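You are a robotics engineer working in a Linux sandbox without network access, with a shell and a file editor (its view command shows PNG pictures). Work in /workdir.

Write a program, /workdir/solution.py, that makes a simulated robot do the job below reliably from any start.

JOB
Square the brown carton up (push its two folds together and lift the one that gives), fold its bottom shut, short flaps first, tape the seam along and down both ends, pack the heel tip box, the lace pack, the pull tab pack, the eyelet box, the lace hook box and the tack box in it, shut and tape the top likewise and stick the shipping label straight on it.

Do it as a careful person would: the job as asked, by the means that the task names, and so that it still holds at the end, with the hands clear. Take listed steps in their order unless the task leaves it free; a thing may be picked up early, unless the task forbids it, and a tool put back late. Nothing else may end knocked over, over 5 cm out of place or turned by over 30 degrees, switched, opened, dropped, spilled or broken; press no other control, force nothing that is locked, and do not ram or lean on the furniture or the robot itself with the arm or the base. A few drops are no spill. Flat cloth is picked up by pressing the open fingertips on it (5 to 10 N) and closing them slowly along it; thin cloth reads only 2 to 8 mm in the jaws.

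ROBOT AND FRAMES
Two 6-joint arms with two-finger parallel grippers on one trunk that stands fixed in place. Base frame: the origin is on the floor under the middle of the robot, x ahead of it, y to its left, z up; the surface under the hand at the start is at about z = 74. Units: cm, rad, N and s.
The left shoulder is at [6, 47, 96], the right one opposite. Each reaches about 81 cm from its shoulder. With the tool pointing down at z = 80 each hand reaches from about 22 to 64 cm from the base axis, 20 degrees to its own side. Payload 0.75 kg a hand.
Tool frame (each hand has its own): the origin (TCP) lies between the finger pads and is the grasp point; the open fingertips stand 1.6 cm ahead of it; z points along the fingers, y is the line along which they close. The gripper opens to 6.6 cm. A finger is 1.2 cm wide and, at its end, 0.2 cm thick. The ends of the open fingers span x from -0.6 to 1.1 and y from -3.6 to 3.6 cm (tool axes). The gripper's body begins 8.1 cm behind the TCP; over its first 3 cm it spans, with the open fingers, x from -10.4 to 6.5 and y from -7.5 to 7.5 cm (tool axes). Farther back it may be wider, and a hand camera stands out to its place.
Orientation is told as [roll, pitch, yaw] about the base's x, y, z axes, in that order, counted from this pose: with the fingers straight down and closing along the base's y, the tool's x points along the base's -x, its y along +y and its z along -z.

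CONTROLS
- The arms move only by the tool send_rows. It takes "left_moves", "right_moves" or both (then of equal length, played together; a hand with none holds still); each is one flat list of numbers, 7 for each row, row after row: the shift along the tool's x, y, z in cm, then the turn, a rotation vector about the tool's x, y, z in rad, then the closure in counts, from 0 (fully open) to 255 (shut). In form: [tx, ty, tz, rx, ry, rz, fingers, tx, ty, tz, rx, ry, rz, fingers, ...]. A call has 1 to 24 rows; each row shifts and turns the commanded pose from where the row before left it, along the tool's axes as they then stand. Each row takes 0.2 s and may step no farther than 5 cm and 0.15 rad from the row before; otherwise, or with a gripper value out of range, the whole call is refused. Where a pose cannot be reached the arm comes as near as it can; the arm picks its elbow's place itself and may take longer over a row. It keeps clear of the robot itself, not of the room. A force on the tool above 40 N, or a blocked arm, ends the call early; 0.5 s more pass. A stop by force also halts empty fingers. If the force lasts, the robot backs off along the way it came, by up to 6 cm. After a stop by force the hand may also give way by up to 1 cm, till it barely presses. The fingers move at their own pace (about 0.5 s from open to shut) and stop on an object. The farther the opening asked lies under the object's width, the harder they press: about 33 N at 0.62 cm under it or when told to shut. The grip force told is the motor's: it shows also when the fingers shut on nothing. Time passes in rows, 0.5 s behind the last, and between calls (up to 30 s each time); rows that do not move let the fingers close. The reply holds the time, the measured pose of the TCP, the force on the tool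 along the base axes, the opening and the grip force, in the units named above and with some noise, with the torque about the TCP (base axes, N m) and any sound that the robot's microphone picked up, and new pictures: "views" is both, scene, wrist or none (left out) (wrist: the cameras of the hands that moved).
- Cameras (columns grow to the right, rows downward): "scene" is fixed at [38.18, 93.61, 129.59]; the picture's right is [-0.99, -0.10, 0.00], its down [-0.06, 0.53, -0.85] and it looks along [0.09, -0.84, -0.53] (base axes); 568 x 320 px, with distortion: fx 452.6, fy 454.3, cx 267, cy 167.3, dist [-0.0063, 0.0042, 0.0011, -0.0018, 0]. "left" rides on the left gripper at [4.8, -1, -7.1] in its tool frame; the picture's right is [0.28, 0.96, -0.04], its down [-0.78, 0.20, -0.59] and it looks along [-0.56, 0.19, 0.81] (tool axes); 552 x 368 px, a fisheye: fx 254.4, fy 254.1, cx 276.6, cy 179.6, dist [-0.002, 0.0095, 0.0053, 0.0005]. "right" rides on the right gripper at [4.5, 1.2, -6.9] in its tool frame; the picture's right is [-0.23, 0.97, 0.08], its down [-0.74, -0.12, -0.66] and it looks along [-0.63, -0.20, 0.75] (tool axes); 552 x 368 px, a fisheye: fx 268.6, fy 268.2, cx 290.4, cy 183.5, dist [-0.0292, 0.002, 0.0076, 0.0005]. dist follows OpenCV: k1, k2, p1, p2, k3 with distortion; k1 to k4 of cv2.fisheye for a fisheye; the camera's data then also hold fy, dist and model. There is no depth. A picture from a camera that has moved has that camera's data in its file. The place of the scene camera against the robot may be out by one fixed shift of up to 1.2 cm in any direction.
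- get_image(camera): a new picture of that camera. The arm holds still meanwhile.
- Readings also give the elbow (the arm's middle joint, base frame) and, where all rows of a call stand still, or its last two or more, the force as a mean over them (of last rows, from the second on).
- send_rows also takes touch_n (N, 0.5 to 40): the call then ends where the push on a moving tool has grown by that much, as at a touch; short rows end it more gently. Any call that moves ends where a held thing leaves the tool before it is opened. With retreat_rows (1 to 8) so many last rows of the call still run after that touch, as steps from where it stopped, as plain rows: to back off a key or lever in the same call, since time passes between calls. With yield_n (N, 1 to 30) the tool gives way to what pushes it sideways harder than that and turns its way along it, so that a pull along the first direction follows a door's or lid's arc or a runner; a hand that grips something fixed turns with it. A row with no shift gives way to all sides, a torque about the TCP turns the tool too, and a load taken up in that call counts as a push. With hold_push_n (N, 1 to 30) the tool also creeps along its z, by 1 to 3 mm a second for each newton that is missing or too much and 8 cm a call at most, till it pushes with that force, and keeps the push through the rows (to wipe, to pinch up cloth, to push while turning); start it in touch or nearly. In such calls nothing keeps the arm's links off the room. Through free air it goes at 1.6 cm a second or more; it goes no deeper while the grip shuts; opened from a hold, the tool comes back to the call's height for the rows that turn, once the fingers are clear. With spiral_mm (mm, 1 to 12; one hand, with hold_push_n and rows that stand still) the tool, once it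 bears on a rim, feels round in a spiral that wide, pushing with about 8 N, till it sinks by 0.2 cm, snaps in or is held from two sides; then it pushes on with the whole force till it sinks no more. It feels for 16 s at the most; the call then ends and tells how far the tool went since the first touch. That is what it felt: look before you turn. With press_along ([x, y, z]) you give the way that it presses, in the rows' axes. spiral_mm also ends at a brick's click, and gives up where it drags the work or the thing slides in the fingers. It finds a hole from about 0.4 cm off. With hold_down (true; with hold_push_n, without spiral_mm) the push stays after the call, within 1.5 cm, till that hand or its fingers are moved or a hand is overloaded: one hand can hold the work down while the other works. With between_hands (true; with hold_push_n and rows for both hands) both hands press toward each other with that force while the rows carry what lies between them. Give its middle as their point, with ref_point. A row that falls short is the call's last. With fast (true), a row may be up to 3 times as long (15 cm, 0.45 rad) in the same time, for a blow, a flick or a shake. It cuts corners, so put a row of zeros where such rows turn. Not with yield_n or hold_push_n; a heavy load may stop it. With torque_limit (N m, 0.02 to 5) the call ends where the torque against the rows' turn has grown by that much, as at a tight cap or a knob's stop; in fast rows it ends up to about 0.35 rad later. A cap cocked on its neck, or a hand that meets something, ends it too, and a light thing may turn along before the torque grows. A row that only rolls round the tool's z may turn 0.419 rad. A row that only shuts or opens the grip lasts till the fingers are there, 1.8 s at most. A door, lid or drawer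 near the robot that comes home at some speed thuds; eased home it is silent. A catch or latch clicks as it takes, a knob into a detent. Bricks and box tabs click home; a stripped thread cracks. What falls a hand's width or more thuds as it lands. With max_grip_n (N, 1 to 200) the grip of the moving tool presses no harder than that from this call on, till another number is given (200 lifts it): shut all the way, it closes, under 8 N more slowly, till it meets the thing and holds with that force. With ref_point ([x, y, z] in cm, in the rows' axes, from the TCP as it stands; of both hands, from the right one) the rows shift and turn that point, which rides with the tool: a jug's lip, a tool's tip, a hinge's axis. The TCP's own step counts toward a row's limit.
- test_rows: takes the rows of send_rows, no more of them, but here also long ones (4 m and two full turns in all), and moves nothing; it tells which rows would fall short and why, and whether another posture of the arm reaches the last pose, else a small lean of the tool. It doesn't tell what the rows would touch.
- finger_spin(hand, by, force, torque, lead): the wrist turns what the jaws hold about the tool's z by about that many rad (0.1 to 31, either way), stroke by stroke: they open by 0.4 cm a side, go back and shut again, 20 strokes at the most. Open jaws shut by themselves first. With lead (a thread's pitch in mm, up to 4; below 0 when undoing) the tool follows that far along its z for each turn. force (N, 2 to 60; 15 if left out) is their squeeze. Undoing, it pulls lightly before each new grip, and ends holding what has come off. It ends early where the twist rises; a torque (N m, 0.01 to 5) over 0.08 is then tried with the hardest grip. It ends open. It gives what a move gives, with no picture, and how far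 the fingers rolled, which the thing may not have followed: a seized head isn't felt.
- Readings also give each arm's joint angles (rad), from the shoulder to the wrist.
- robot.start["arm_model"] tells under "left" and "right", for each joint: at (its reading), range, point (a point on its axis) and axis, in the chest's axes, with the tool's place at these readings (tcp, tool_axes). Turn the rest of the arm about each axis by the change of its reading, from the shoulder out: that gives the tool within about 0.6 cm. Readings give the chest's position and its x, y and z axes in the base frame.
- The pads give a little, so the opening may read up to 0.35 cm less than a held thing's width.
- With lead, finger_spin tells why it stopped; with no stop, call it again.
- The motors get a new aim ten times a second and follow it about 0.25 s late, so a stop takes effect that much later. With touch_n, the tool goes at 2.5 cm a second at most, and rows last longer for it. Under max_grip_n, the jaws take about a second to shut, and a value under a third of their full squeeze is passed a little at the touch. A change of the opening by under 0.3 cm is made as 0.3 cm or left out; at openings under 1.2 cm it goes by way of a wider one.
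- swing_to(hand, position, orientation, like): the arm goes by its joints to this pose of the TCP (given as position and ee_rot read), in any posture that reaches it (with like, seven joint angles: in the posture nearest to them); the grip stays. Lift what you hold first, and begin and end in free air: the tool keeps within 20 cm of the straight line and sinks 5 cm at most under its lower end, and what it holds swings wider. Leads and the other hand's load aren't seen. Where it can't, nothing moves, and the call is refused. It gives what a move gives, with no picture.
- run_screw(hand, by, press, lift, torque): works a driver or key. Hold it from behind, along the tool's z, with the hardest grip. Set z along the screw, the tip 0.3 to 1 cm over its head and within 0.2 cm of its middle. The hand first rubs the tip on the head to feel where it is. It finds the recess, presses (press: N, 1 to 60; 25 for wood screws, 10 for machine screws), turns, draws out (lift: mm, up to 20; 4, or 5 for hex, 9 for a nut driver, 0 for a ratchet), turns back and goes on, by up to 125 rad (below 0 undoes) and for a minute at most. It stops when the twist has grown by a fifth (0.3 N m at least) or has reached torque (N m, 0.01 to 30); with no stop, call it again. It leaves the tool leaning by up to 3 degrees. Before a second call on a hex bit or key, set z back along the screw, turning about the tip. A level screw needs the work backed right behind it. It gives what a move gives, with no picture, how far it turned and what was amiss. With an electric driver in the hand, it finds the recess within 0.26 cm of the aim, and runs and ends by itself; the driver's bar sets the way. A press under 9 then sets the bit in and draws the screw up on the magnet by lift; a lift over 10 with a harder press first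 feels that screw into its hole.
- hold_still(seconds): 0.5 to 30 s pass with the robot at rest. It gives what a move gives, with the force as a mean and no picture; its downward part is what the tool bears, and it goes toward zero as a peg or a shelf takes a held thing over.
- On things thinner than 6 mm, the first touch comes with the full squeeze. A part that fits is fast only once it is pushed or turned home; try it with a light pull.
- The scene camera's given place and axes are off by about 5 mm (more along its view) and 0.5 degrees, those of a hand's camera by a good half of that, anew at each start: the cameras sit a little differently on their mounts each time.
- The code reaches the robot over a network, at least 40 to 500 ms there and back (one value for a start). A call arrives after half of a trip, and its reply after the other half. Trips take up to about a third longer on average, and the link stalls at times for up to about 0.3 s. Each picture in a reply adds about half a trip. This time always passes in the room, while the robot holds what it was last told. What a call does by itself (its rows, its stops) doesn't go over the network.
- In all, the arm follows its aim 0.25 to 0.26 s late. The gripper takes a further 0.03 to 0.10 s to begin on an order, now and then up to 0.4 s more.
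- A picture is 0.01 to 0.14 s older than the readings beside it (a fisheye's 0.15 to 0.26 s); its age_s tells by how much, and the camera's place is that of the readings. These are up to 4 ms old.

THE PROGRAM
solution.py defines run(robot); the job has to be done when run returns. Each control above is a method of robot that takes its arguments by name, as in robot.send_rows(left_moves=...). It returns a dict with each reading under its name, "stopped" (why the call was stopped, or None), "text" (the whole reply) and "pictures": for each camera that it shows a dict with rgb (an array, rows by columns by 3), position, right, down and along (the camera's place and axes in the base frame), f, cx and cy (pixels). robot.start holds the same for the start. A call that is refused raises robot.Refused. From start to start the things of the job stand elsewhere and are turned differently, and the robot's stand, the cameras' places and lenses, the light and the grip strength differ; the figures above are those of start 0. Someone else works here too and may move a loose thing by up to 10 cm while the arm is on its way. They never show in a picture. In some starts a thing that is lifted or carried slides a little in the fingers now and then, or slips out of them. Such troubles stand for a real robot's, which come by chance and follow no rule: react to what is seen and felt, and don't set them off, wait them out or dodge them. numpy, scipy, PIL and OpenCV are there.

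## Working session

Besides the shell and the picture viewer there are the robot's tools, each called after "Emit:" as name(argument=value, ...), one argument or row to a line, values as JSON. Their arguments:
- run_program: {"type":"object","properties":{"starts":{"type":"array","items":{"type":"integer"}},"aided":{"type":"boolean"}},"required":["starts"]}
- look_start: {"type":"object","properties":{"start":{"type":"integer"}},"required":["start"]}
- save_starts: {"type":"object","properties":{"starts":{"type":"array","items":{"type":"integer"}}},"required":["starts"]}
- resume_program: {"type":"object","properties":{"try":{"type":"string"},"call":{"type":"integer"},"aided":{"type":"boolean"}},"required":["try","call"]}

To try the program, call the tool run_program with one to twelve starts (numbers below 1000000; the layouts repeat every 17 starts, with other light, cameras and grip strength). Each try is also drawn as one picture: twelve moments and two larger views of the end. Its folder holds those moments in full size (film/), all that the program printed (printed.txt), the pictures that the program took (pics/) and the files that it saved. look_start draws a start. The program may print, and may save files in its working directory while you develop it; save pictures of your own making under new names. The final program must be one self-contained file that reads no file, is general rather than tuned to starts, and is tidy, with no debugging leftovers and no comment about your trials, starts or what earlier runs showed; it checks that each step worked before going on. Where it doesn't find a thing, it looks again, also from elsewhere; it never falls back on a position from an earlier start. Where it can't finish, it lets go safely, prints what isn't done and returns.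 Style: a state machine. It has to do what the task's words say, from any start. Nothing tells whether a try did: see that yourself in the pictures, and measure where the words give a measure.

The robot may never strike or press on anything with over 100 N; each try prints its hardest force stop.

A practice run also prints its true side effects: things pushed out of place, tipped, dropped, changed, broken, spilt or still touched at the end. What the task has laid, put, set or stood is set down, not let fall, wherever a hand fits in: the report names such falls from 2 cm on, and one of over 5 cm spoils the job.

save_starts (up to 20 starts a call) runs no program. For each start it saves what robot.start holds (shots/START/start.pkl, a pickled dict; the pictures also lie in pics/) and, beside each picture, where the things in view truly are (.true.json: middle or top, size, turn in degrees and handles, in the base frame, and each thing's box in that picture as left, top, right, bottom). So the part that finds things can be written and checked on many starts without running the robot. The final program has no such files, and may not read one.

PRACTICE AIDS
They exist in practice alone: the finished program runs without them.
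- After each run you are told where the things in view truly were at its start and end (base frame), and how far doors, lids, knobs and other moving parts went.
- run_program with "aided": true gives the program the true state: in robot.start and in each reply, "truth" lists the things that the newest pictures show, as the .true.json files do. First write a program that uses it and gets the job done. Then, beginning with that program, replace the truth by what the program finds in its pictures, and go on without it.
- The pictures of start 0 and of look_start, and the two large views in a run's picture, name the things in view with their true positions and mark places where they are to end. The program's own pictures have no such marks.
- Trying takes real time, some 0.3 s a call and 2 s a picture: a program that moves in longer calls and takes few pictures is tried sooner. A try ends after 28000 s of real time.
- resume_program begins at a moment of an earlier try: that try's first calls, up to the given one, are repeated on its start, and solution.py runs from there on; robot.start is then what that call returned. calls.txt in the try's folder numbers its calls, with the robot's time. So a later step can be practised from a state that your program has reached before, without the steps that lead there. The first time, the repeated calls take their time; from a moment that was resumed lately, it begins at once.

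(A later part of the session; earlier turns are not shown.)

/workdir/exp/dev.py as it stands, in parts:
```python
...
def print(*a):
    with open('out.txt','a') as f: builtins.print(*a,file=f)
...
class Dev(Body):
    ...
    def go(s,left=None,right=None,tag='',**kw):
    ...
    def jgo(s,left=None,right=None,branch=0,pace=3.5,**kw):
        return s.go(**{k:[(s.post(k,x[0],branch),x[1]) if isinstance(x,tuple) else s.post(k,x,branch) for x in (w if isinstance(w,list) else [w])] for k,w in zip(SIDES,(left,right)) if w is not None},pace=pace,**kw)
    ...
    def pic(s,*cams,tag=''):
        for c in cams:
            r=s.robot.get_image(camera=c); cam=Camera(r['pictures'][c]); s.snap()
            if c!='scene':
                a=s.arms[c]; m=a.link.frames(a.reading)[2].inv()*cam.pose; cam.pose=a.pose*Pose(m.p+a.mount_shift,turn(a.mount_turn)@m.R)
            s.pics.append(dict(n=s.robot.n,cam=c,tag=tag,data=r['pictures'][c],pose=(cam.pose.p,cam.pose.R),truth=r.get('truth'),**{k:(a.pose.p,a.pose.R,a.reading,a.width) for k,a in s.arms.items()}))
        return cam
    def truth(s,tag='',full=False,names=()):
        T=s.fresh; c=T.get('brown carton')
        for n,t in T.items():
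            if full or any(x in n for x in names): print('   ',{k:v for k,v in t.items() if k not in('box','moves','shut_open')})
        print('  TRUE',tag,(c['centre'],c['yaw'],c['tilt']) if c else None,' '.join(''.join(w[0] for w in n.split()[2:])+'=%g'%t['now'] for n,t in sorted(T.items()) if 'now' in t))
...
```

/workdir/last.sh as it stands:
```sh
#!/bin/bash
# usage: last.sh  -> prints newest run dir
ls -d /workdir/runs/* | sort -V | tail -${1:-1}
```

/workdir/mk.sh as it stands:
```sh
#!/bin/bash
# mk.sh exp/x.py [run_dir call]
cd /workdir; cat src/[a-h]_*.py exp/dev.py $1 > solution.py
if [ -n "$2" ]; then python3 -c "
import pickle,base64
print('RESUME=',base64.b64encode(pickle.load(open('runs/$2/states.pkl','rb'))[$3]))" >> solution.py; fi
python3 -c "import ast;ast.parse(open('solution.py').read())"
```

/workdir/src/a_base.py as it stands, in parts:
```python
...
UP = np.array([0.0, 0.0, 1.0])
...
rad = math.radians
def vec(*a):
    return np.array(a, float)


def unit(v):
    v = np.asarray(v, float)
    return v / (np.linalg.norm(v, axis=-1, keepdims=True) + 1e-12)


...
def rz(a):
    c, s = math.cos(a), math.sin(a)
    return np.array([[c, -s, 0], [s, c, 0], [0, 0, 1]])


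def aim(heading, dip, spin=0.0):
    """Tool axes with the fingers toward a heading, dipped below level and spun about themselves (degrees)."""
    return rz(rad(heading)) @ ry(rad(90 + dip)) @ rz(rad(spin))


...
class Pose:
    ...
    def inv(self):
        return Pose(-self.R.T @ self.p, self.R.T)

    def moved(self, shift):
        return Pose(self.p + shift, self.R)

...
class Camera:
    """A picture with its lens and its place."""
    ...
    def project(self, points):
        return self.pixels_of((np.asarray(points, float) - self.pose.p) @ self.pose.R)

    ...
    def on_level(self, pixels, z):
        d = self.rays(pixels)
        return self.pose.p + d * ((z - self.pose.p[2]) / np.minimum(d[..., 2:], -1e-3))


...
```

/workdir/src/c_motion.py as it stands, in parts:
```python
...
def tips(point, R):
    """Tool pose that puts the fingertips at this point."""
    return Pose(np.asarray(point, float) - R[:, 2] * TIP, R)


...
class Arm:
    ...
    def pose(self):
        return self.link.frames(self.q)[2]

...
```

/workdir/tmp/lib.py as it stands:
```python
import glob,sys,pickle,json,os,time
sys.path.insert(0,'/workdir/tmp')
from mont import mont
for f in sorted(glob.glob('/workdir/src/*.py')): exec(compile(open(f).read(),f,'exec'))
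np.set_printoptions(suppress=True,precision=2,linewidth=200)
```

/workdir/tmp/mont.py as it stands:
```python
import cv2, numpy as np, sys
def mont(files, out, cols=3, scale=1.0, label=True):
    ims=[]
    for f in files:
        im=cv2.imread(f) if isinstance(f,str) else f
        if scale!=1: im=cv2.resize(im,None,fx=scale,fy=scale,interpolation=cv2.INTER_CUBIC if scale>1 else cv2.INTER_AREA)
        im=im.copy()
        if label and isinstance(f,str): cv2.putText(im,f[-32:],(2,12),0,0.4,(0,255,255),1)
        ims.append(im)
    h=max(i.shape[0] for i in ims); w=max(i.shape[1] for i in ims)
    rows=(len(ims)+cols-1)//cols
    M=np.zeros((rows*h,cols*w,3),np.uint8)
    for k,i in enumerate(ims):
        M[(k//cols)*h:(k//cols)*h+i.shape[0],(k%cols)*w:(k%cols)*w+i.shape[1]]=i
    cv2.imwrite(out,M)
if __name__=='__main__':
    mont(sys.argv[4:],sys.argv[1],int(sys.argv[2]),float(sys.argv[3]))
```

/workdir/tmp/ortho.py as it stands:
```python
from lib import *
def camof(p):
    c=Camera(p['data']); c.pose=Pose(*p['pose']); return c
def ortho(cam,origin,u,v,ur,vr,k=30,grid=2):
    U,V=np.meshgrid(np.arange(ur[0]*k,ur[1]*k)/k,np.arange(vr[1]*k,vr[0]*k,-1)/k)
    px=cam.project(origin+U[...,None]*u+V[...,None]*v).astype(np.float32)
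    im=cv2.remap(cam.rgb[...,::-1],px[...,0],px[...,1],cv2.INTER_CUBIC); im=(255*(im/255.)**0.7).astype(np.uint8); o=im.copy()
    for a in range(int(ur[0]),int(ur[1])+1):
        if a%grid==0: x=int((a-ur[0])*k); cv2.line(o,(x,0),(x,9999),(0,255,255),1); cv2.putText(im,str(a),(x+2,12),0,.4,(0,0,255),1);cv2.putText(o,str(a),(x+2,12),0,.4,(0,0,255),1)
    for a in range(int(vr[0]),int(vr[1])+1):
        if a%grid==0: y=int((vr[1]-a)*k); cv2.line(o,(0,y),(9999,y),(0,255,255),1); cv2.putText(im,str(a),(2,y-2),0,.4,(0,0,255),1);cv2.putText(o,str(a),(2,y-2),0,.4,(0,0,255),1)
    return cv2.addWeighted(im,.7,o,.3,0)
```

View /workdir/tmp/m.png

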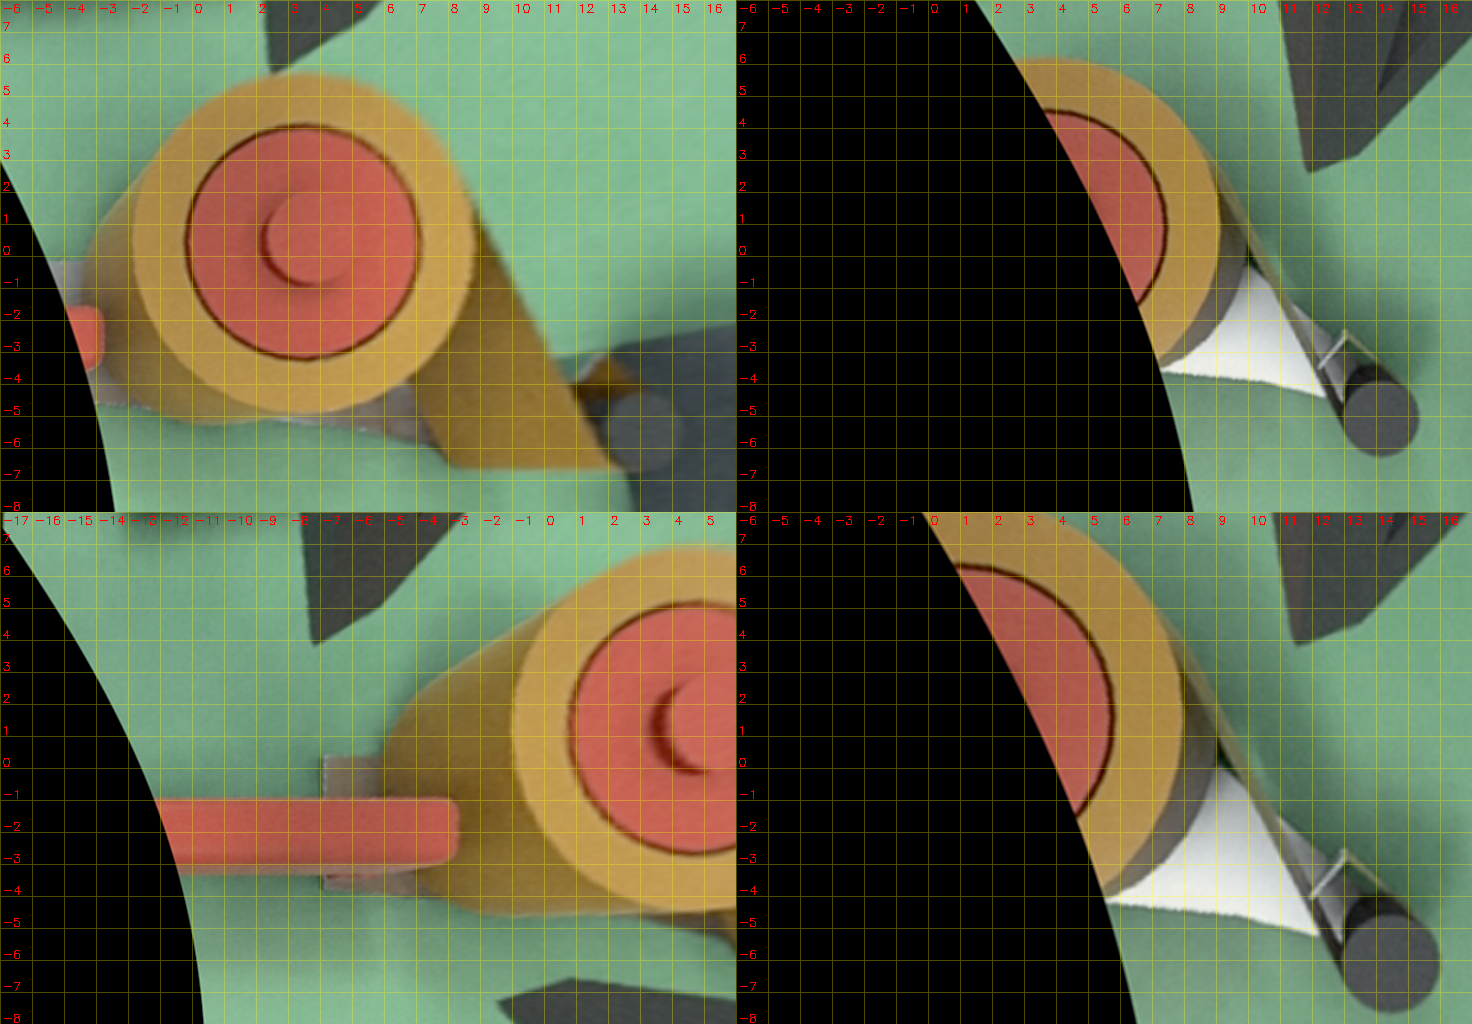

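```bash
cd /workdir && cat >> exp/dev.py <<'EOF'
def eye(target,heading,dip,dist,spin=0):
    R=aim(heading,dip,spin); v=R@unit(vec(-0.3,0,0.95)); cam=vec(*target)-v*dist
    return Pose(cam-R@vec(4.6,0,-7),R)
def gunpose(p,travel,lean):
    t=rz(rad(travel))[:,0]; u=-UP*math.cos(rad(lean))-t*math.sin(rad(lean)); w=np.cross(UP,t)
    return Pose(p,np.column_stack([u,np.cross(w,u),w]))
EOF
cat > exp/g2.py <<'EOF'
def chk(d,H,tag):
    g=d.fresh.get('red tape gun')
    if g:
        G=(d.right.pose*H.inv()).inv(); print('  GUN',tag,G(vec(*g['centre'])+d.shift)-(-14.13,5.05,0),G(vec(*g['handles'][0])+d.shift)-(-23.5,3.3,0),g['yaw'],g['tilt'])
    for n,t in d.fresh.items():
        if 'tape' in n and 'gun' not in n: print(t)
def main(d):
    d.jgo(right=eye((44,-35,77),20,70,24)); d.pic('right')
    g=d.T['red tape gun']; G=Pose(vec(*g['centre'])+d.shift,rz(rad(g['yaw'])))*Pose((14.13,-5.05,0))
    H=tips((-18,3.3,-1.9),aim(0,60)); d.v['H']=(H.p,H.R); d.v['G']=(G.p,G.R)
    d.jgo(right=(G*H).moved(UP*7))
    d.go(right=G*H,pace=1,tag='down')
    d.go(right=[(None,255),None],tag='shut')
    d.pic('right'); chk(d,H,'shut')
    d.go(right=(G*H).moved(UP*15),pace=1,tag='up')
    d.pic('right'); chk(d,H,'up')
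    d.jgo(right=gunpose((52,-10,86),180,20)*H.inv(),left=tips((45,2,80),aim(-90,50)),tag='over',pace=2)
    d.pic('right'); chk(d,H,'upright')
    d.go(left=tips((45,2,74.8),aim(-90,50)),right=gunpose((52,-10,78),180,20)*H.inv(),pace=1,tag='near')
    d.pic('left'); chk(d,H,'near')
    d.go(right=gunpose((52,-10,76.0),180,20)*H.inv(),pace=0.5,tag='press')
    d.pic('left'); chk(d,H,'press')
    d.go(right=gunpose((44,-10,76.0),180,20)*H.inv(),pace=0.7,tag='roll')
    d.pic('left'); chk(d,H,'roll')
    d.go(right=gunpose((38,-10,76.0),180,20)*H.inv(),pace=0.7,tag='roll')
    d.pic('left','right','scene'); chk(d,H,'roll')
    d.go(right=gunpose((36,-10,80.0),180,20)*H.inv(),pace=0.7,tag='lift')
    d.pic('left'); chk(d,H,'lift')
    d.go(right=gunpose((36,-10,80.0),180,-30)*H.inv(),pace=0.7,tag='tilt')
    d.pic('left'); chk(d,H,'tilt'); d.truth()
EOF
./mk.sh exp/g2.py
```

```text
(no output)
```

Emit:
run_program(
  starts=[0],
  aided=true,
)

```text
start 0: the program ran to its end; ended at 37 s after 26 calls; force stops 0; side effects: order carton back is still touched; order gun is still touched; picture: runs/017_start0/film.png
truly, at the start (base frame, cm): brown carton middle [41.6, 9.6, 74.2], turned -88.0 degrees; heel tip box middle [66.9, 41.7, 76.5], turned 143.0 degrees; brown carton inside top [37.1, 9.5, 82.9], turned -88.0 degrees; lace pack middle [59.4, 33.4, 75.9], turned 64.0 degrees; pull tab pack middle [72.6, 34.2, 75.8], turned 44.0 degrees; eyelet box middle [52.0, 36.4, 76.2], turned 74.0 degrees; lace hook box middle [63.9, 26.4, 76.2], turned 145.0 degrees; tack box middle [59.4, 44.3, 76.1], turned 78.0 degrees; shipping label middle [62.0, -42.8, 81.6], turned -89.0 degrees; brown carton back bottom flap middle [32.7, -7.7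, 75.2], turned to 0.0 degrees (shut 90.0, open 0.0); brown carton front bottom flap middle [32.2, 9.3, 74.2], turned to 0.0 degrees (shut 90.0, open 0.0); brown carton left bottom flap middle [32.5, 12.8, 74.9], turned to 0.0 degrees (shut 90.0, open 0.0); brown carton back wall middle [42.1, -7.4, 75.2], turned to 178.0 degrees (shut 90.0, open 0.0); brown carton left wall middle [41.5, 13.1, 74.9], turned to 2.0 degrees (shut 90.0, open 0.0); brown carton back top flap middle [51.5, -7.1, 75.2], turned to 0.0 degrees (shut 90.0, open 0.0); brown carton front top flap middle [51.0, 9.9, 74.2], turned to 0.0 degrees (shut 90.0, open 0.0)
truly, at the end (base frame, cm): brown carton middle [42.1, 9.8, 74.2], turned -90.0 degrees; heel tip box middle [66.9, 41.7, 76.5], turned 143.0 degrees; brown carton inside top [37.6, 9.8, 82.9], turned -90.0 degrees; lace pack middle [59.4, 33.4, 75.9], turned 64.0 degrees; pull tab pack middle [72.6, 34.2, 75.8], turned 44.0 degrees; eyelet box middle [52.0, 36.4, 76.2], turned 74.0 degrees; lace hook box middle [63.9, 26.4, 76.2], turned 145.0 degrees; tack box middle [59.4, 44.3, 76.1], turned 78.0 degrees; shipping label middle [62.0, -42.8, 81.6], turned -89.0 degrees; red tape gun middle [40.8, -15.5, 92.0], turned 113.0 degrees; brown carton back wall middle [42.0, -7.2, 75.2], turned to 178.0 degrees (shut 90.0, open 0.0); brown carton front top flap middle [51.5, 9.7, 74.2], turned to 0.0 degrees (shut 90.0, open 0.0); brown carton left wall middle [42.1, 13.3, 74.9], turned to 2.0 degrees (shut 90.0, open 0.0); brown carton back top flap middle [51.3, -7.3, 75.2], turned to 0.0 degrees (shut 90.0, open 0.0); brown carton left top flap middle [51.1, 13.2, 74.9], turned to 0.0 degrees (shut 90.0, open 0.0); brown carton front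 bottom flap middle [32.7, 9.9, 74.2], turned to 0.0 degrees (shut 90.0, open 0.0)
truly, parts that move: brown carton back bottom flap turns from 90 (shut) to 0 (open) degrees: 0 at the start, 0 to 0 on the way, 0 at the end; brown carton front bottom flap turns from 90 (shut) to 0 (open) degrees: 0 at the start, 0 to 0 on the way, 0 at the end; brown carton left bottom flap turns from 90 (shut) to 0 (open) degrees: 0 at the start, 0 to 0 on the way, 0 at the end; brown carton back wall turns from 90 (shut) to 0 (open) degrees: 178 at the start, 178 to 178 on the way, 178 at the end; brown carton left wall turns from 90 (shut) to 0 (open) degrees: 2 at the start, 2 to 2 on the way, 2 at the end; brown carton back top flap turns from 90 (shut) to 0 (open) degrees: 0 at the start, 0 to 0 on the way, 0 at the end; brown carton front top flap turns from 90 (shut) to 0 (open) degrees: 0 at the start, 0 to 0 on the way, 0 at the end; brown carton right bottom flap turns from 90 (shut) to 0 (open) degrees: -0 at the start, -0 to -0 on the way, -0 at the end
```

```bash
cd /workdir && cat $(./last.sh)/out.txt | cut -c1-330; R=$(./last.sh)/pics; python3 tmp/mont.py tmp/m.png 3 1 $(ls $R/*.png | tail -9)
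```

```text
#6 down r tip[ 36.  -34.7  75. ] e[-0.09 -0.09 -0.07] er[-0.1  0.1  0.2] F[-2. -3.  5.] w6.6
#7 shut r tip[ 36.  -34.8  75. ] e[-0.1  -0.13 -0.11] er[-0.2  0.1  0.1] F[-4. -4.  4.] w2.17
  GUN shut [0.1  0.03 0.13] [0.1  0.05 0.11] -7.0 0
#9 up r tip[ 35.7 -34.7  89.6] e[-0.38 -0.04 -0.52] er[-0.5  0.9  0.1] F[  2.  -0. -14.] w2.17
  GUN up [ 0.18  0.04 -0.4 ] [0.27 0.06 0.75] -7.0 8
#11 over l tip[45.1  1.9 80.6] e[ 0.12 -0.07  0.57] er[ 0.  -0.4  0.1] F[-12.  10.   5.] w6.6
#11 over r tip[ 42.7 -17.5 100.8] e[-0.24  0.02 -0.36] er[-0.9  0.7  0.4] F[-11.  -1.   4.] w2.17
  GUN upright [-1.6   0.06  2.03] [ 0.53  0.2  -3.92] 49.0 108
#13 near l tip[45.1  1.6 76.1] e[ 0.08 -0.41  1.3 ] er[-0.9 -0.6 -0. ] F[-11.  10.  13.] w6.6
#13 near r tip[ 43.2 -17.8  94.2] e[ 0.21 -0.23  1.01] er[ 1.6 -1.8 -0.5] F[-9. -3. 13.] w2.17
  GUN near [-1.45  0.17  1.95] [ 0.47  0.1  -3.66] 49.0 113
#15 press r tip[ 43.1 -17.9  91.6] e[ 0.13 -0.29  0.46] er[ 1.  -0.6 -0.4] F[-9. -3.  7.] w2.2
  GUN press [-0.32  0.13  0.53] [ 0.1   0.03 -1.91] 70.0 132
#17 roll r tip[ 34.9 -17.6  91.1] e[-0.06 -0.02 -0.11] er[-0.   0.7  0.4] F[  8.   2. -15.] w2.17
  GUN roll [-0.14  0.08  0.18] [ 0.03  0.01 -1.6 ] 74.0 135
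#19 roll r tip[ 29.  -17.7  91. ] e[ 0.08 -0.08 -0.14] er[-0.2  0.5  0.6] F[  7.   2. -17.] w2.17
  GUN roll [-0.14  0.03  0.24] [ 0.07 -0.02 -1.65] 74.0 135
#23 lift r tip[ 27.1 -17.5  94.8] e[ 0.1   0.05 -0.33] er[-0.3  1.   0.3] F[  5.   1. -18.] w2.17
  GUN lift [-0.15  0.11  0.26] [ 0.05  0.05 -1.6 ] 74.0 135
#25 tilt r tip[ 42.  -17.6  96.1] e[ 0.13 -0.03 -0.54] er[-0.1  0.5 -0.3] F[ -4.  -1. -14.] w2.17
  GUN tilt [-0.19 -0.08  0.22] [ 0.06 -0.14 -1.57] 113.0 130
  TRUE  ([42.1, 9.8, 74.2], -90.0, 0) btf=0 bw=178 fbf=0 ftf=0 ltf=0 lw=2
```

View /workdir/tmp/m.png

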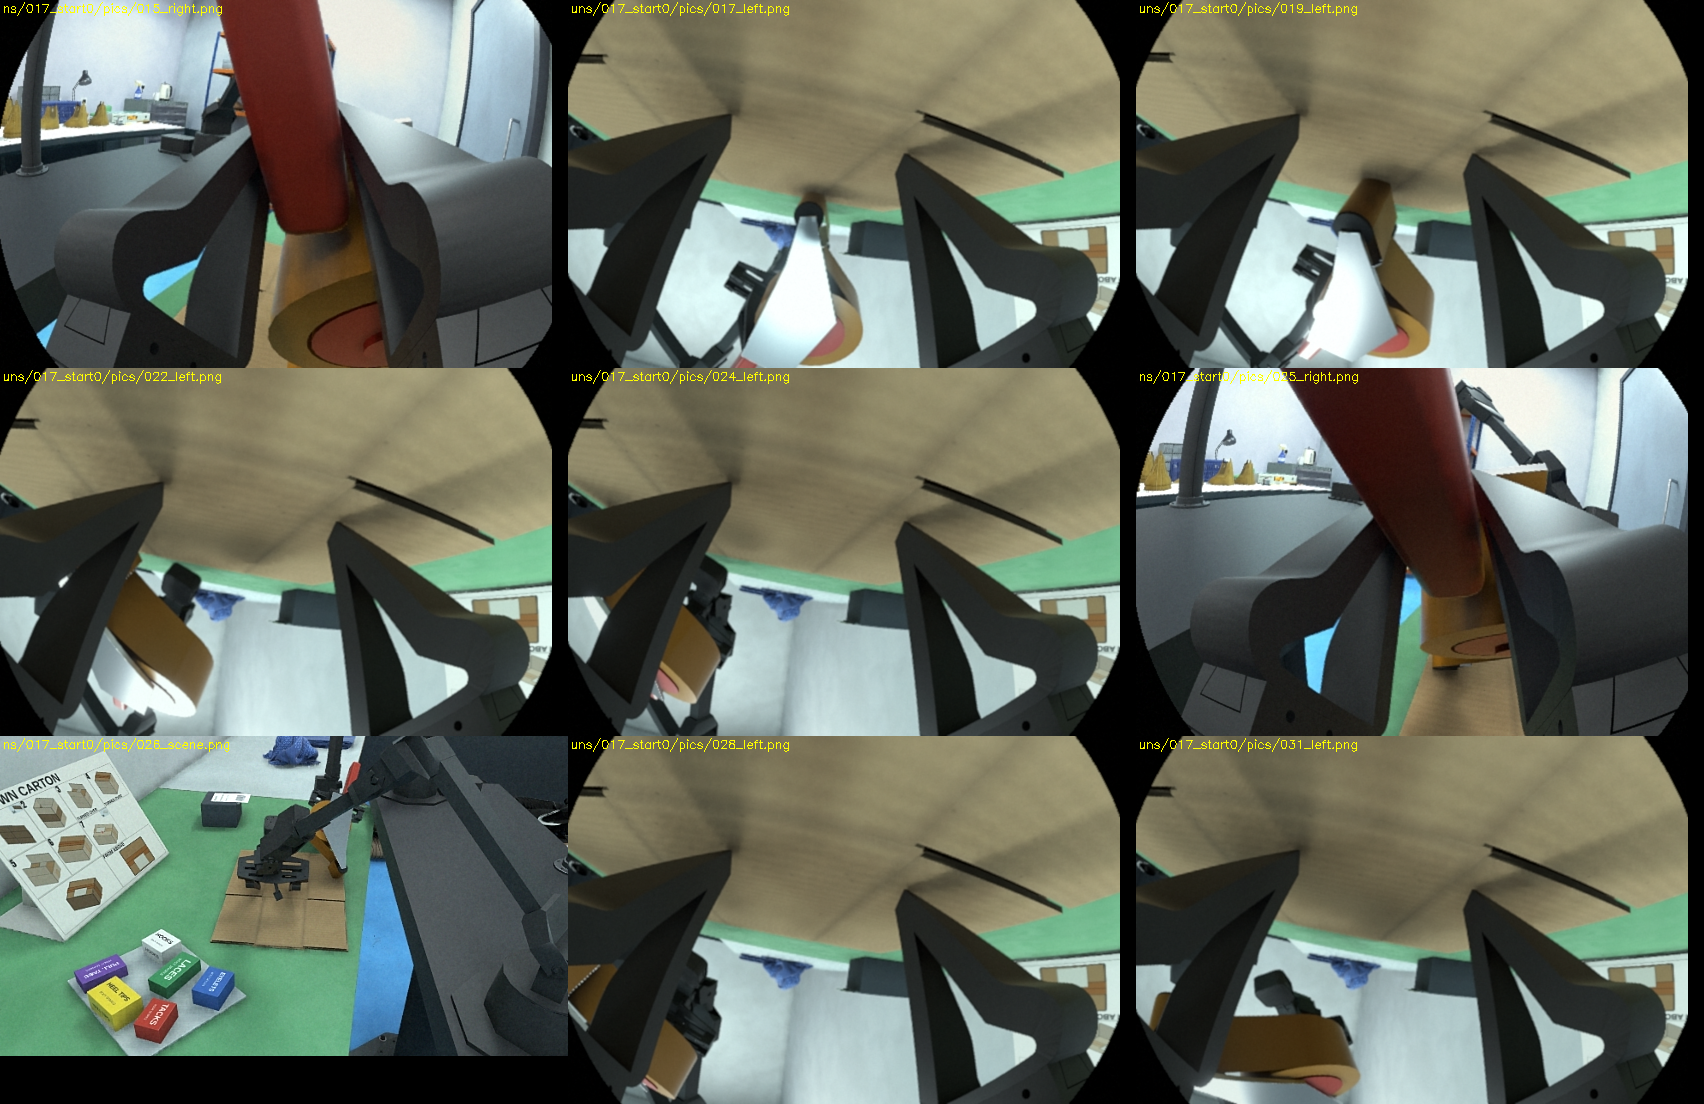

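```bash
cd /workdir/tmp && cat > lay.py <<'EOF'
from lib import *
ims=[]; L={}
for n in range(17):
    T={}
    for f in glob.glob(f'../shots/{n}/**/*.true.json',recursive=True):
        j=json.load(open(f))
        for t in (j if isinstance(j,list) else j.get('things',j.get('truth'))): T[t['name']]=t
    L[n]=T
    k=2.2; im=np.full((int(95*k),int(140*k),3),255,np.uint8)
    P=lambda p:(int((70-p[1])*k),int((100-p[0])*k))
    for x in range(20,100,10): cv2.line(im,P((x,70)),P((x,-70)),(225,225,225) if x!=50 else (170,170,170))
    for y in range(-60,70,10): cv2.line(im,P((0,y)),P((100,y)),(225,225,225) if y else (170,170,170))
    for name,t in T.items():
        if 'size' not in t or 'centre' not in t: continue
        C=Pose(t['centre'],rz(rad(t['yaw']))); a,b=t['size'][0]/2,t['size'][1]/2
        pts=[(-a,-b),(a,-b),(a,b),(-a,b)]
        if name=='brown carton': pts=[(-12,-13.6),(29,-13.6),(29,13.6),(-12,13.6)]
        if 'gun' in name: pts=[(-15.3,-3),(-3,-3),(15.3,-6.2),(8,5),(3.6,6.2),(-1,4),(-2,-.7),(-15.3,-.7)]
        cv2.polylines(im,[np.array([P(C(x,y,0)) for x,y in pts])],True,(0,0,255) if 'gun' in name else (0,0,0))
    cv2.putText(im,str(n),(3,15),0,.5,(255,0,0)); cv2.rectangle(im,(0,0),(im.shape[1]-1,im.shape[0]-1),(0,0,0)); ims.append(im)
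pickle.dump(L,open('layouts.pkl','wb'))
print(sorted({k for T in L.values() for k in T if 'carton' not in k}))
ims.append(ims[0]*0)
cv2.imwrite('m.png',np.vstack([np.hstack(ims[i:i+6]) for i in (0,6,12)]))
EOF
python3 lay.py
```

```text
['eyelet box', 'heel tip box', 'lace hook box', 'lace pack', 'pull tab pack', 'shipping label', 'spares board', 'tack box']
```

View /workdir/tmp/m.png

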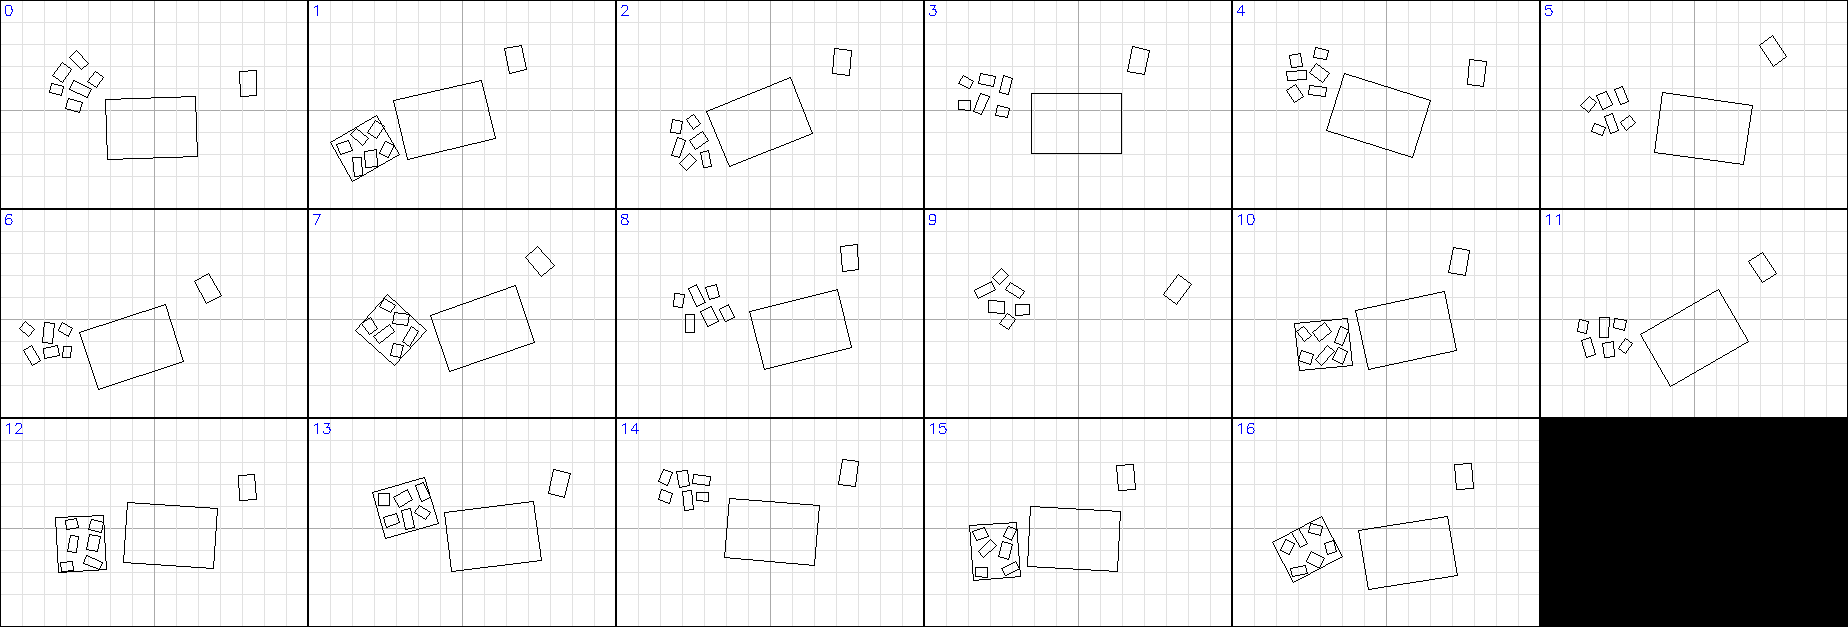

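```bash
cd /workdir && cat > exp/h1.py <<'EOF'
def main(d):
    d.jgo(right=eye((42,10,104),90,0,30))
    for R,c,g in ((aim(0,90,0),(0,0,-8),0),(aim(-90,90,0),(0,0,-8),0),(aim(-90,90,0),(0,0,-8),255),(aim(-90,0,0),(-2,0,-8),0),(aim(0,45,0),(0,0,-20),0)):
        d.jgo(left=(Pose(vec(42,10,104)-R@vec(*c),R),g),tag='p'); d.go(left=[None,None]); d.pic('right')
    for t,h,dp in (((20,0,83),110,25),((15,10,95),120,0),((75,10,85),45,20)):
        d.jgo(left=Pose((40,40,100),aim(0,90)),right=eye(t,h,dp,45 if h<100 else 35),tag='v'); d.go(left=[None,None]); d.pic('right')
    d.truth(names=('leaf','feeder','board'))
EOF
./mk.sh exp/h1.py
```

```text
(no output)
```

Emit:
run_program(
  starts=[0],
  aided=true,
)

```text
start 0: the program ran to its end; ended at 41 s after 28 calls; force stops 0; side effects: none; picture: runs/018_start0/film.png
truly, at the start (base frame, cm): brown carton middle [41.6, 9.6, 74.2], turned -88.0 degrees; heel tip box middle [66.9, 41.7, 76.5], turned 143.0 degrees; brown carton inside top [37.1, 9.5, 82.9], turned -88.0 degrees; lace pack middle [59.4, 33.4, 75.9], turned 64.0 degrees; pull tab pack middle [72.6, 34.2, 75.8], turned 44.0 degrees; eyelet box middle [52.0, 36.4, 76.2], turned 74.0 degrees; lace hook box middle [63.9, 26.4, 76.2], turned 145.0 degrees; tack box middle [59.4, 44.3, 76.1], turned 78.0 degrees; shipping label middle [62.0, -42.8, 81.6], turned -89.0 degrees; brown carton back bottom flap middle [32.7, -7.7, 75.2], turned to 0.0 degrees (shut 90.0, open 0.0); brown carton front bottom flap middle [32.2, 9.3, 74.2], turned to 0.0 degrees (shut 90.0, open 0.0); brown carton left bottom flap middle [32.5, 12.8, 74.9], turned to 0.0 degrees (shut 90.0, open 0.0); brown carton back wall middle [42.1, -7.4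, 75.2], turned to 178.0 degrees (shut 90.0, open 0.0); brown carton left wall middle [41.5, 13.1, 74.9], turned to 2.0 degrees (shut 90.0, open 0.0); brown carton back top flap middle [51.5, -7.1, 75.2], turned to 0.0 degrees (shut 90.0, open 0.0); brown carton front top flap middle [51.0, 9.9, 74.2], turned to 0.0 degrees (shut 90.0, open 0.0)
truly, at the end (base frame, cm): brown carton middle [41.6, 9.6, 74.2], turned -88.0 degrees; heel tip box middle [66.9, 41.7, 76.5], turned 143.0 degrees; brown carton inside top [37.1, 9.5, 82.9], turned -88.0 degrees; lace pack middle [59.4, 33.4, 75.9], turned 64.0 degrees; pull tab pack middle [72.6, 34.2, 75.8], turned 44.0 degrees; eyelet box middle [52.0, 36.4, 76.2], turned 74.0 degrees; lace hook box middle [63.9, 26.4, 76.2], turned 145.0 degrees; tack box middle [59.4, 44.3, 76.1], turned 78.0 degrees; shipping label middle [62.0, -42.8, 81.6], turned -89.0 degrees; brown carton right top flap middle [51.2, -10.6, 74.5], turned to -0.0 degrees (shut 90.0, open 0.0); brown carton back top flap middle [51.5, -7.1, 75.2], turned to 0.0 degrees (shut 90.0, open 0.0); brown carton back wall middle [42.1, -7.4, 75.2], turned to 178.0 degrees (shut 90.0, open 0.0); brown carton back bottom flap middle [32.7, -7.7, 75.2], turned to 0.0 degrees (shut 90.0, open 0.0); red tape gun middle [39.4, -33.4, 76.9], turned -7.0 degrees; brown carton front top flap middle [51.0, 9.9, 74.2], turned to 0.0 degrees (shut 90.0, open 0.0); brown carton left top flap middle [50.5, 13.4, 74.9], turned to 0.0 degrees (shut 90.0, open 0.0)
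truly, parts that move: brown carton back bottom flap turns from 90 (shut) to 0 (open) degrees: 0 at the start, 0 to 0 on the way, 0 at the end; brown carton front bottom flap turns from 90 (shut) to 0 (open) degrees: 0 at the start, 0 to 0 on the way, 0 at the end; brown carton left bottom flap turns from 90 (shut) to 0 (open) degrees: 0 at the start, 0 to 0 on the way, 0 at the end; brown carton back wall turns from 90 (shut) to 0 (open) degrees: 178 at the start, 178 to 178 on the way, 178 at the end; brown carton left wall turns from 90 (shut) to 0 (open) degrees: 2 at the start, 2 to 2 on the way, 2 at the end; brown carton back top flap turns from 90 (shut) to 0 (open) degrees: 0 at the start, 0 to 0 on the way, 0 at the end; brown carton front top flap turns from 90 (shut) to 0 (open) degrees: 0 at the start, 0 to 0 on the way, 0 at the end; brown carton left top flap turns from 90 (shut) to 0 (open) degrees: 0 at the start, 0 to 0 on the way, 0 at the end
```

```bash
cd /workdir && cat $(./last.sh)/out.txt | cut -c1-330; cd tmp; cat > o2.py <<'EOF'
from ortho import *
P=pickle.load(open(sys.argv[1]+'/pics.pkl','rb'))
ims=[]
for i,(a,b),o,ur,vr in ((0,(0,2),(0,0,0),(-14,10),(-24,3)),(1,(1,2),(0,0,0),(-12,12),(-24,3)),(2,(1,2),(0,0,0),(-12,12),(-24,3)),(3,(1,0),(0,0,-9),(-12,12),(-16,11)),(4,(0,2),(0,0,0),(-12,12),(-34,-7))):
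    T=Pose(*P[i]['left'][:2])
    ims.append(ortho(camof(P[i]),T(*o),T.R[:,a],T.R[:,b],ur,vr,k=22,grid=2))
ims.append(cv2.resize(P[5]['data']['rgb'][::-1,::-1,::-1],ims[0].shape[1::-1]))
cv2.imwrite('m.png',np.vstack([np.hstack(ims[:3]),np.hstack(ims[3:])]))
EOF
python3 o2.py $(../last.sh)
```

```text
#5 p l tip[41.8 10.5 94.7] e[-0.25  0.53  0.34] er[-0.1 -0.1 -0.1] F[-14.  15.  -4.] w6.6
#8 p l tip[41.9  9.9 94.6] e[-0.13 -0.07  0.24] er[-0.4 -0.   0.2] F[-12.  13.  -5.] w6.6
#11 p l tip[41.9  9.9 94.6] e[-0.13 -0.09  0.24] er[-0.3  0.2 -0.4] F[-17.  16.  -5.] w0.0
#14 p l tip[ 41.9   0.4 101.7] e[-0.07  0.02 -0.26] er[ 0.1  0.3 -0.2] F[14. -8. -6.] w6.6
#17 p l tip[57.1 10.1 88.9] e[-0.19  0.13  0.21] er[-0.3 -0.3 -0.2] F[-12.  12.   2.] w6.6
#20 v l tip[40.1 40.1 98.2] e[ 0.13  0.13 -0.25] er[ 0.1 -0.   0. ] F[14. -3. -0.] w6.6
#20 v r tip[ 28.5 -23.4  88.1] e[-0.04  0.06 -0.02] er[ 0.1 -0.4 -0. ] F[ 9.  1. -7.] w6.6
#23 v l tip[40.1 40.2 98.2] e[ 0.12  0.17 -0.25] er[-0.   0.1  0.1] F[13. -4.  0.] w6.6
#23 v r tip[ 27.5 -11.3  89. ] e[ 0.12  0.13 -0.01] er[-0.  -0.4 -0.1] F[-8. -4.  6.] w6.6
#26 v l tip[40.1 40.2 98.2] e[ 0.12  0.17 -0.25] er[-0.   0.1  0.1] F[12. -4.  1.] w6.6
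#26 v r tip[ 49.9 -14.7  88.2] e[-0.16  0.24 -0.13] er[-0.2 -0.2  0.2] F[ 10.   5. -10.] w6.6
  TRUE  ([41.6, 9.6, 74.2], -88.0, 0) bbf=0 btf=0 bw=178 ftf=0 ltf=0 rtf=-0
```

View /workdir/tmp/m.png

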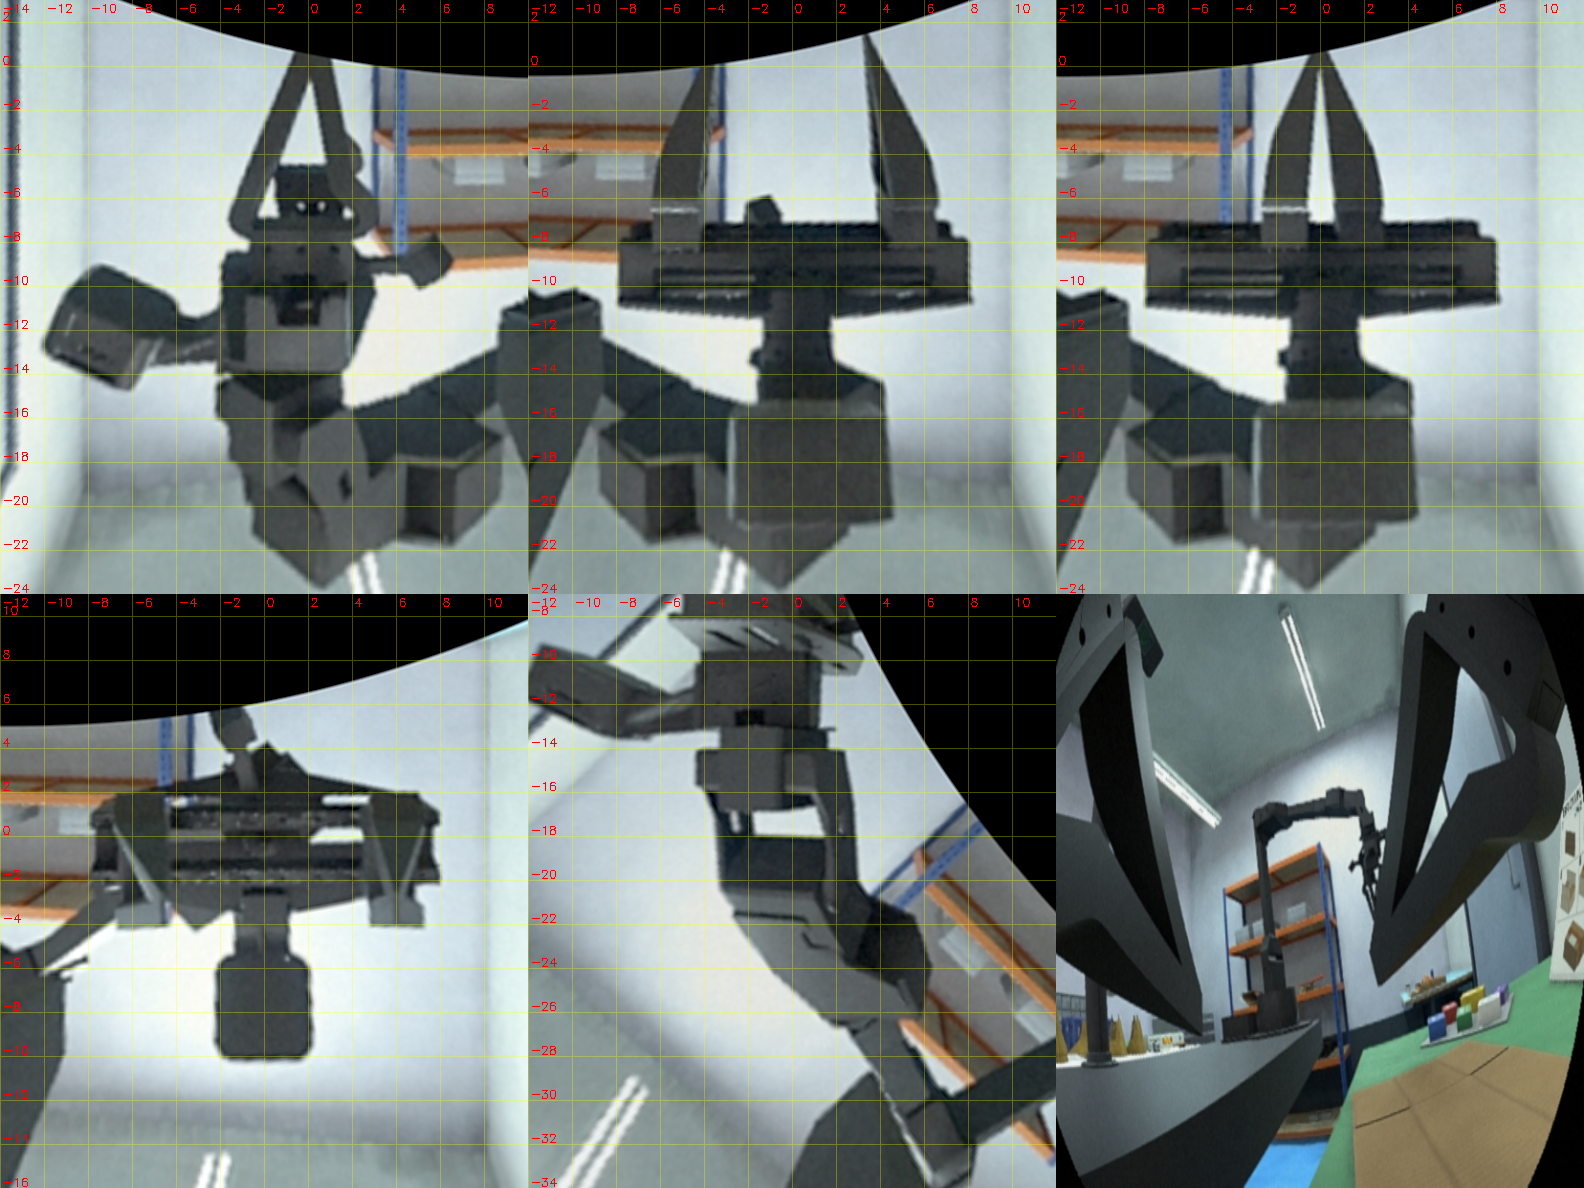

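```bash
cd /workdir/tmp; cat > o3.py <<'EOF'
from ortho import *
S=pickle.load(open('../shots/0/start.pkl','rb')); c=Camera(S['pictures']['scene'])
print(c.on_level([(372,130),(415,315),(357,65)],83.3))
P=pickle.load(open('../runs/018_start0/pics.pkl','rb'))
ims=[P[i]['data']['rgb'][::-1,::-1,::-1] for i in (6,7)]
a=np.hstack(ims)
b=np.hstack([cv2.resize(pickle.load(open(f'../shots/{n}/start.pkl','rb'))['pictures']['scene']['rgb'][...,::-1],(552,311)) for n in (4,11)])
cv2.imwrite('m.png',np.vstack([a,b]))
EOF
python3 o3.py
```

```text
[[ 24.32   2.93  83.3 ]
 [ 23.5   53.4   83.3 ]
 [ 24.93 -38.98  83.3 ]]
```

View /workdir/tmp/m.png

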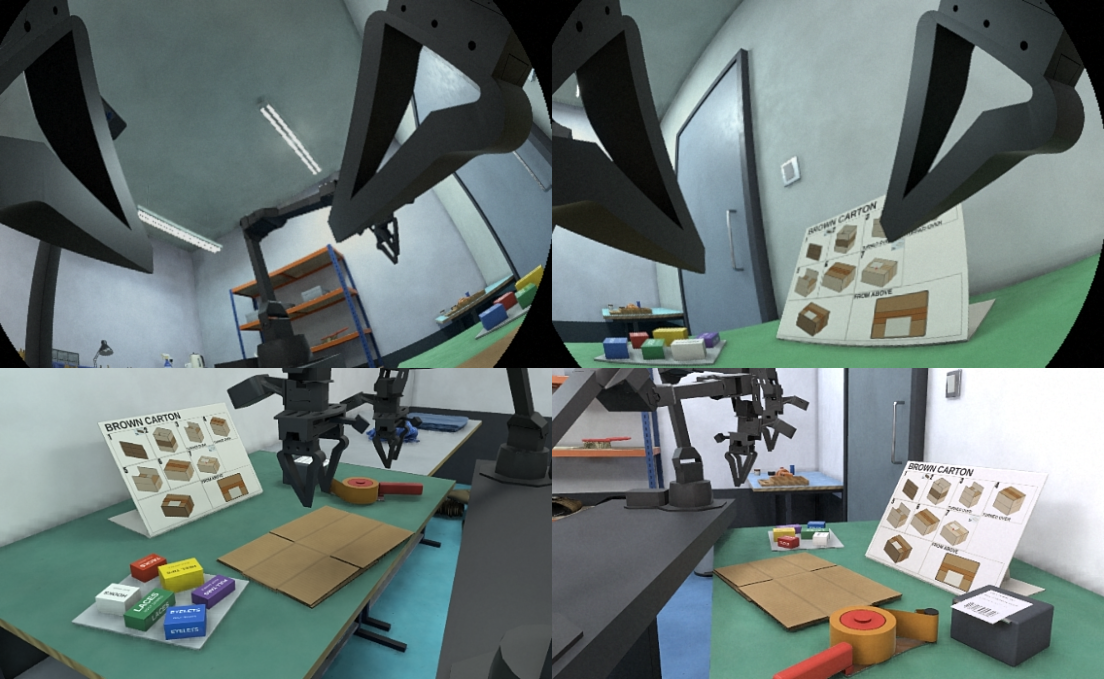

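```bash
cd /workdir/tmp; cat > o3.py <<'EOF'
from ortho import *
def cam(n): return Camera(pickle.load(open(f'../shots/{n}/start.pkl','rb'))['pictures']['scene'])
for n,px in ((0,[(372,130),(415,315)]),(4,[(467,130),(448,310)]),(11,[(175,143),(70,310)])):
    c=cam(n); px=np.array(px,float)*(1 if n==0 else c.w/552)
    print(n,c.w,c.h,c.pose.p,[c.on_level(px,z)[:,0] for z in (81,83.3,85)])
ims=[]
for n in range(17):
    c=cam(n); k=2.2
    X,Y=np.meshgrid(np.arange(105*k,15*k,-1)/k,np.arange(70*k,-70*k,-1)/k,indexing='ij')
    px=c.project(np.stack([X,Y,X*0+74],-1)).astype(np.float32)
    im=cv2.remap(c.rgb[...,::-1].copy(),px[...,0],px[...,1],1); o=im.copy()
    P=lambda p:(int((70-p[1])*k),int((105-p[0])*k))
    for x in range(20,100,10): cv2.line(o,P((x,70)),P((x,-70)),(0,255,255) if x!=70 else (0,0,255))
    for y in range(-60,70,20): cv2.line(o,P((0,y)),P((105,y)),(0,255,255) if y else (0,0,255))
    im=cv2.addWeighted(im,.75,o,.25,0); cv2.putText(im,str(n),(3,15),0,.5,(255,0,255)); ims.append(im)
ims.append(ims[0]*0)
cv2.imwrite('m.png',np.vstack([np.hstack(ims[i:i+6]) for i in (0,6,12)]))
EOF
python3 o3.py
```

```text
0 568 320 [ 38.18  93.61 129.59] [array([23.63, 22.77]), array([24.32, 23.5 ]), array([24.83, 24.04])]
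4 568 320 [ 18.24  87.24 120.74] [array([20.35, 17.56]), array([20.23, 17.6 ]), array([20.14, 17.63])]
11 568 320 [ 43.36 -94.52 108.77] [array([16.98, 22.52]), array([19.16, 24.24]), array([20.78, 25.52])]
```

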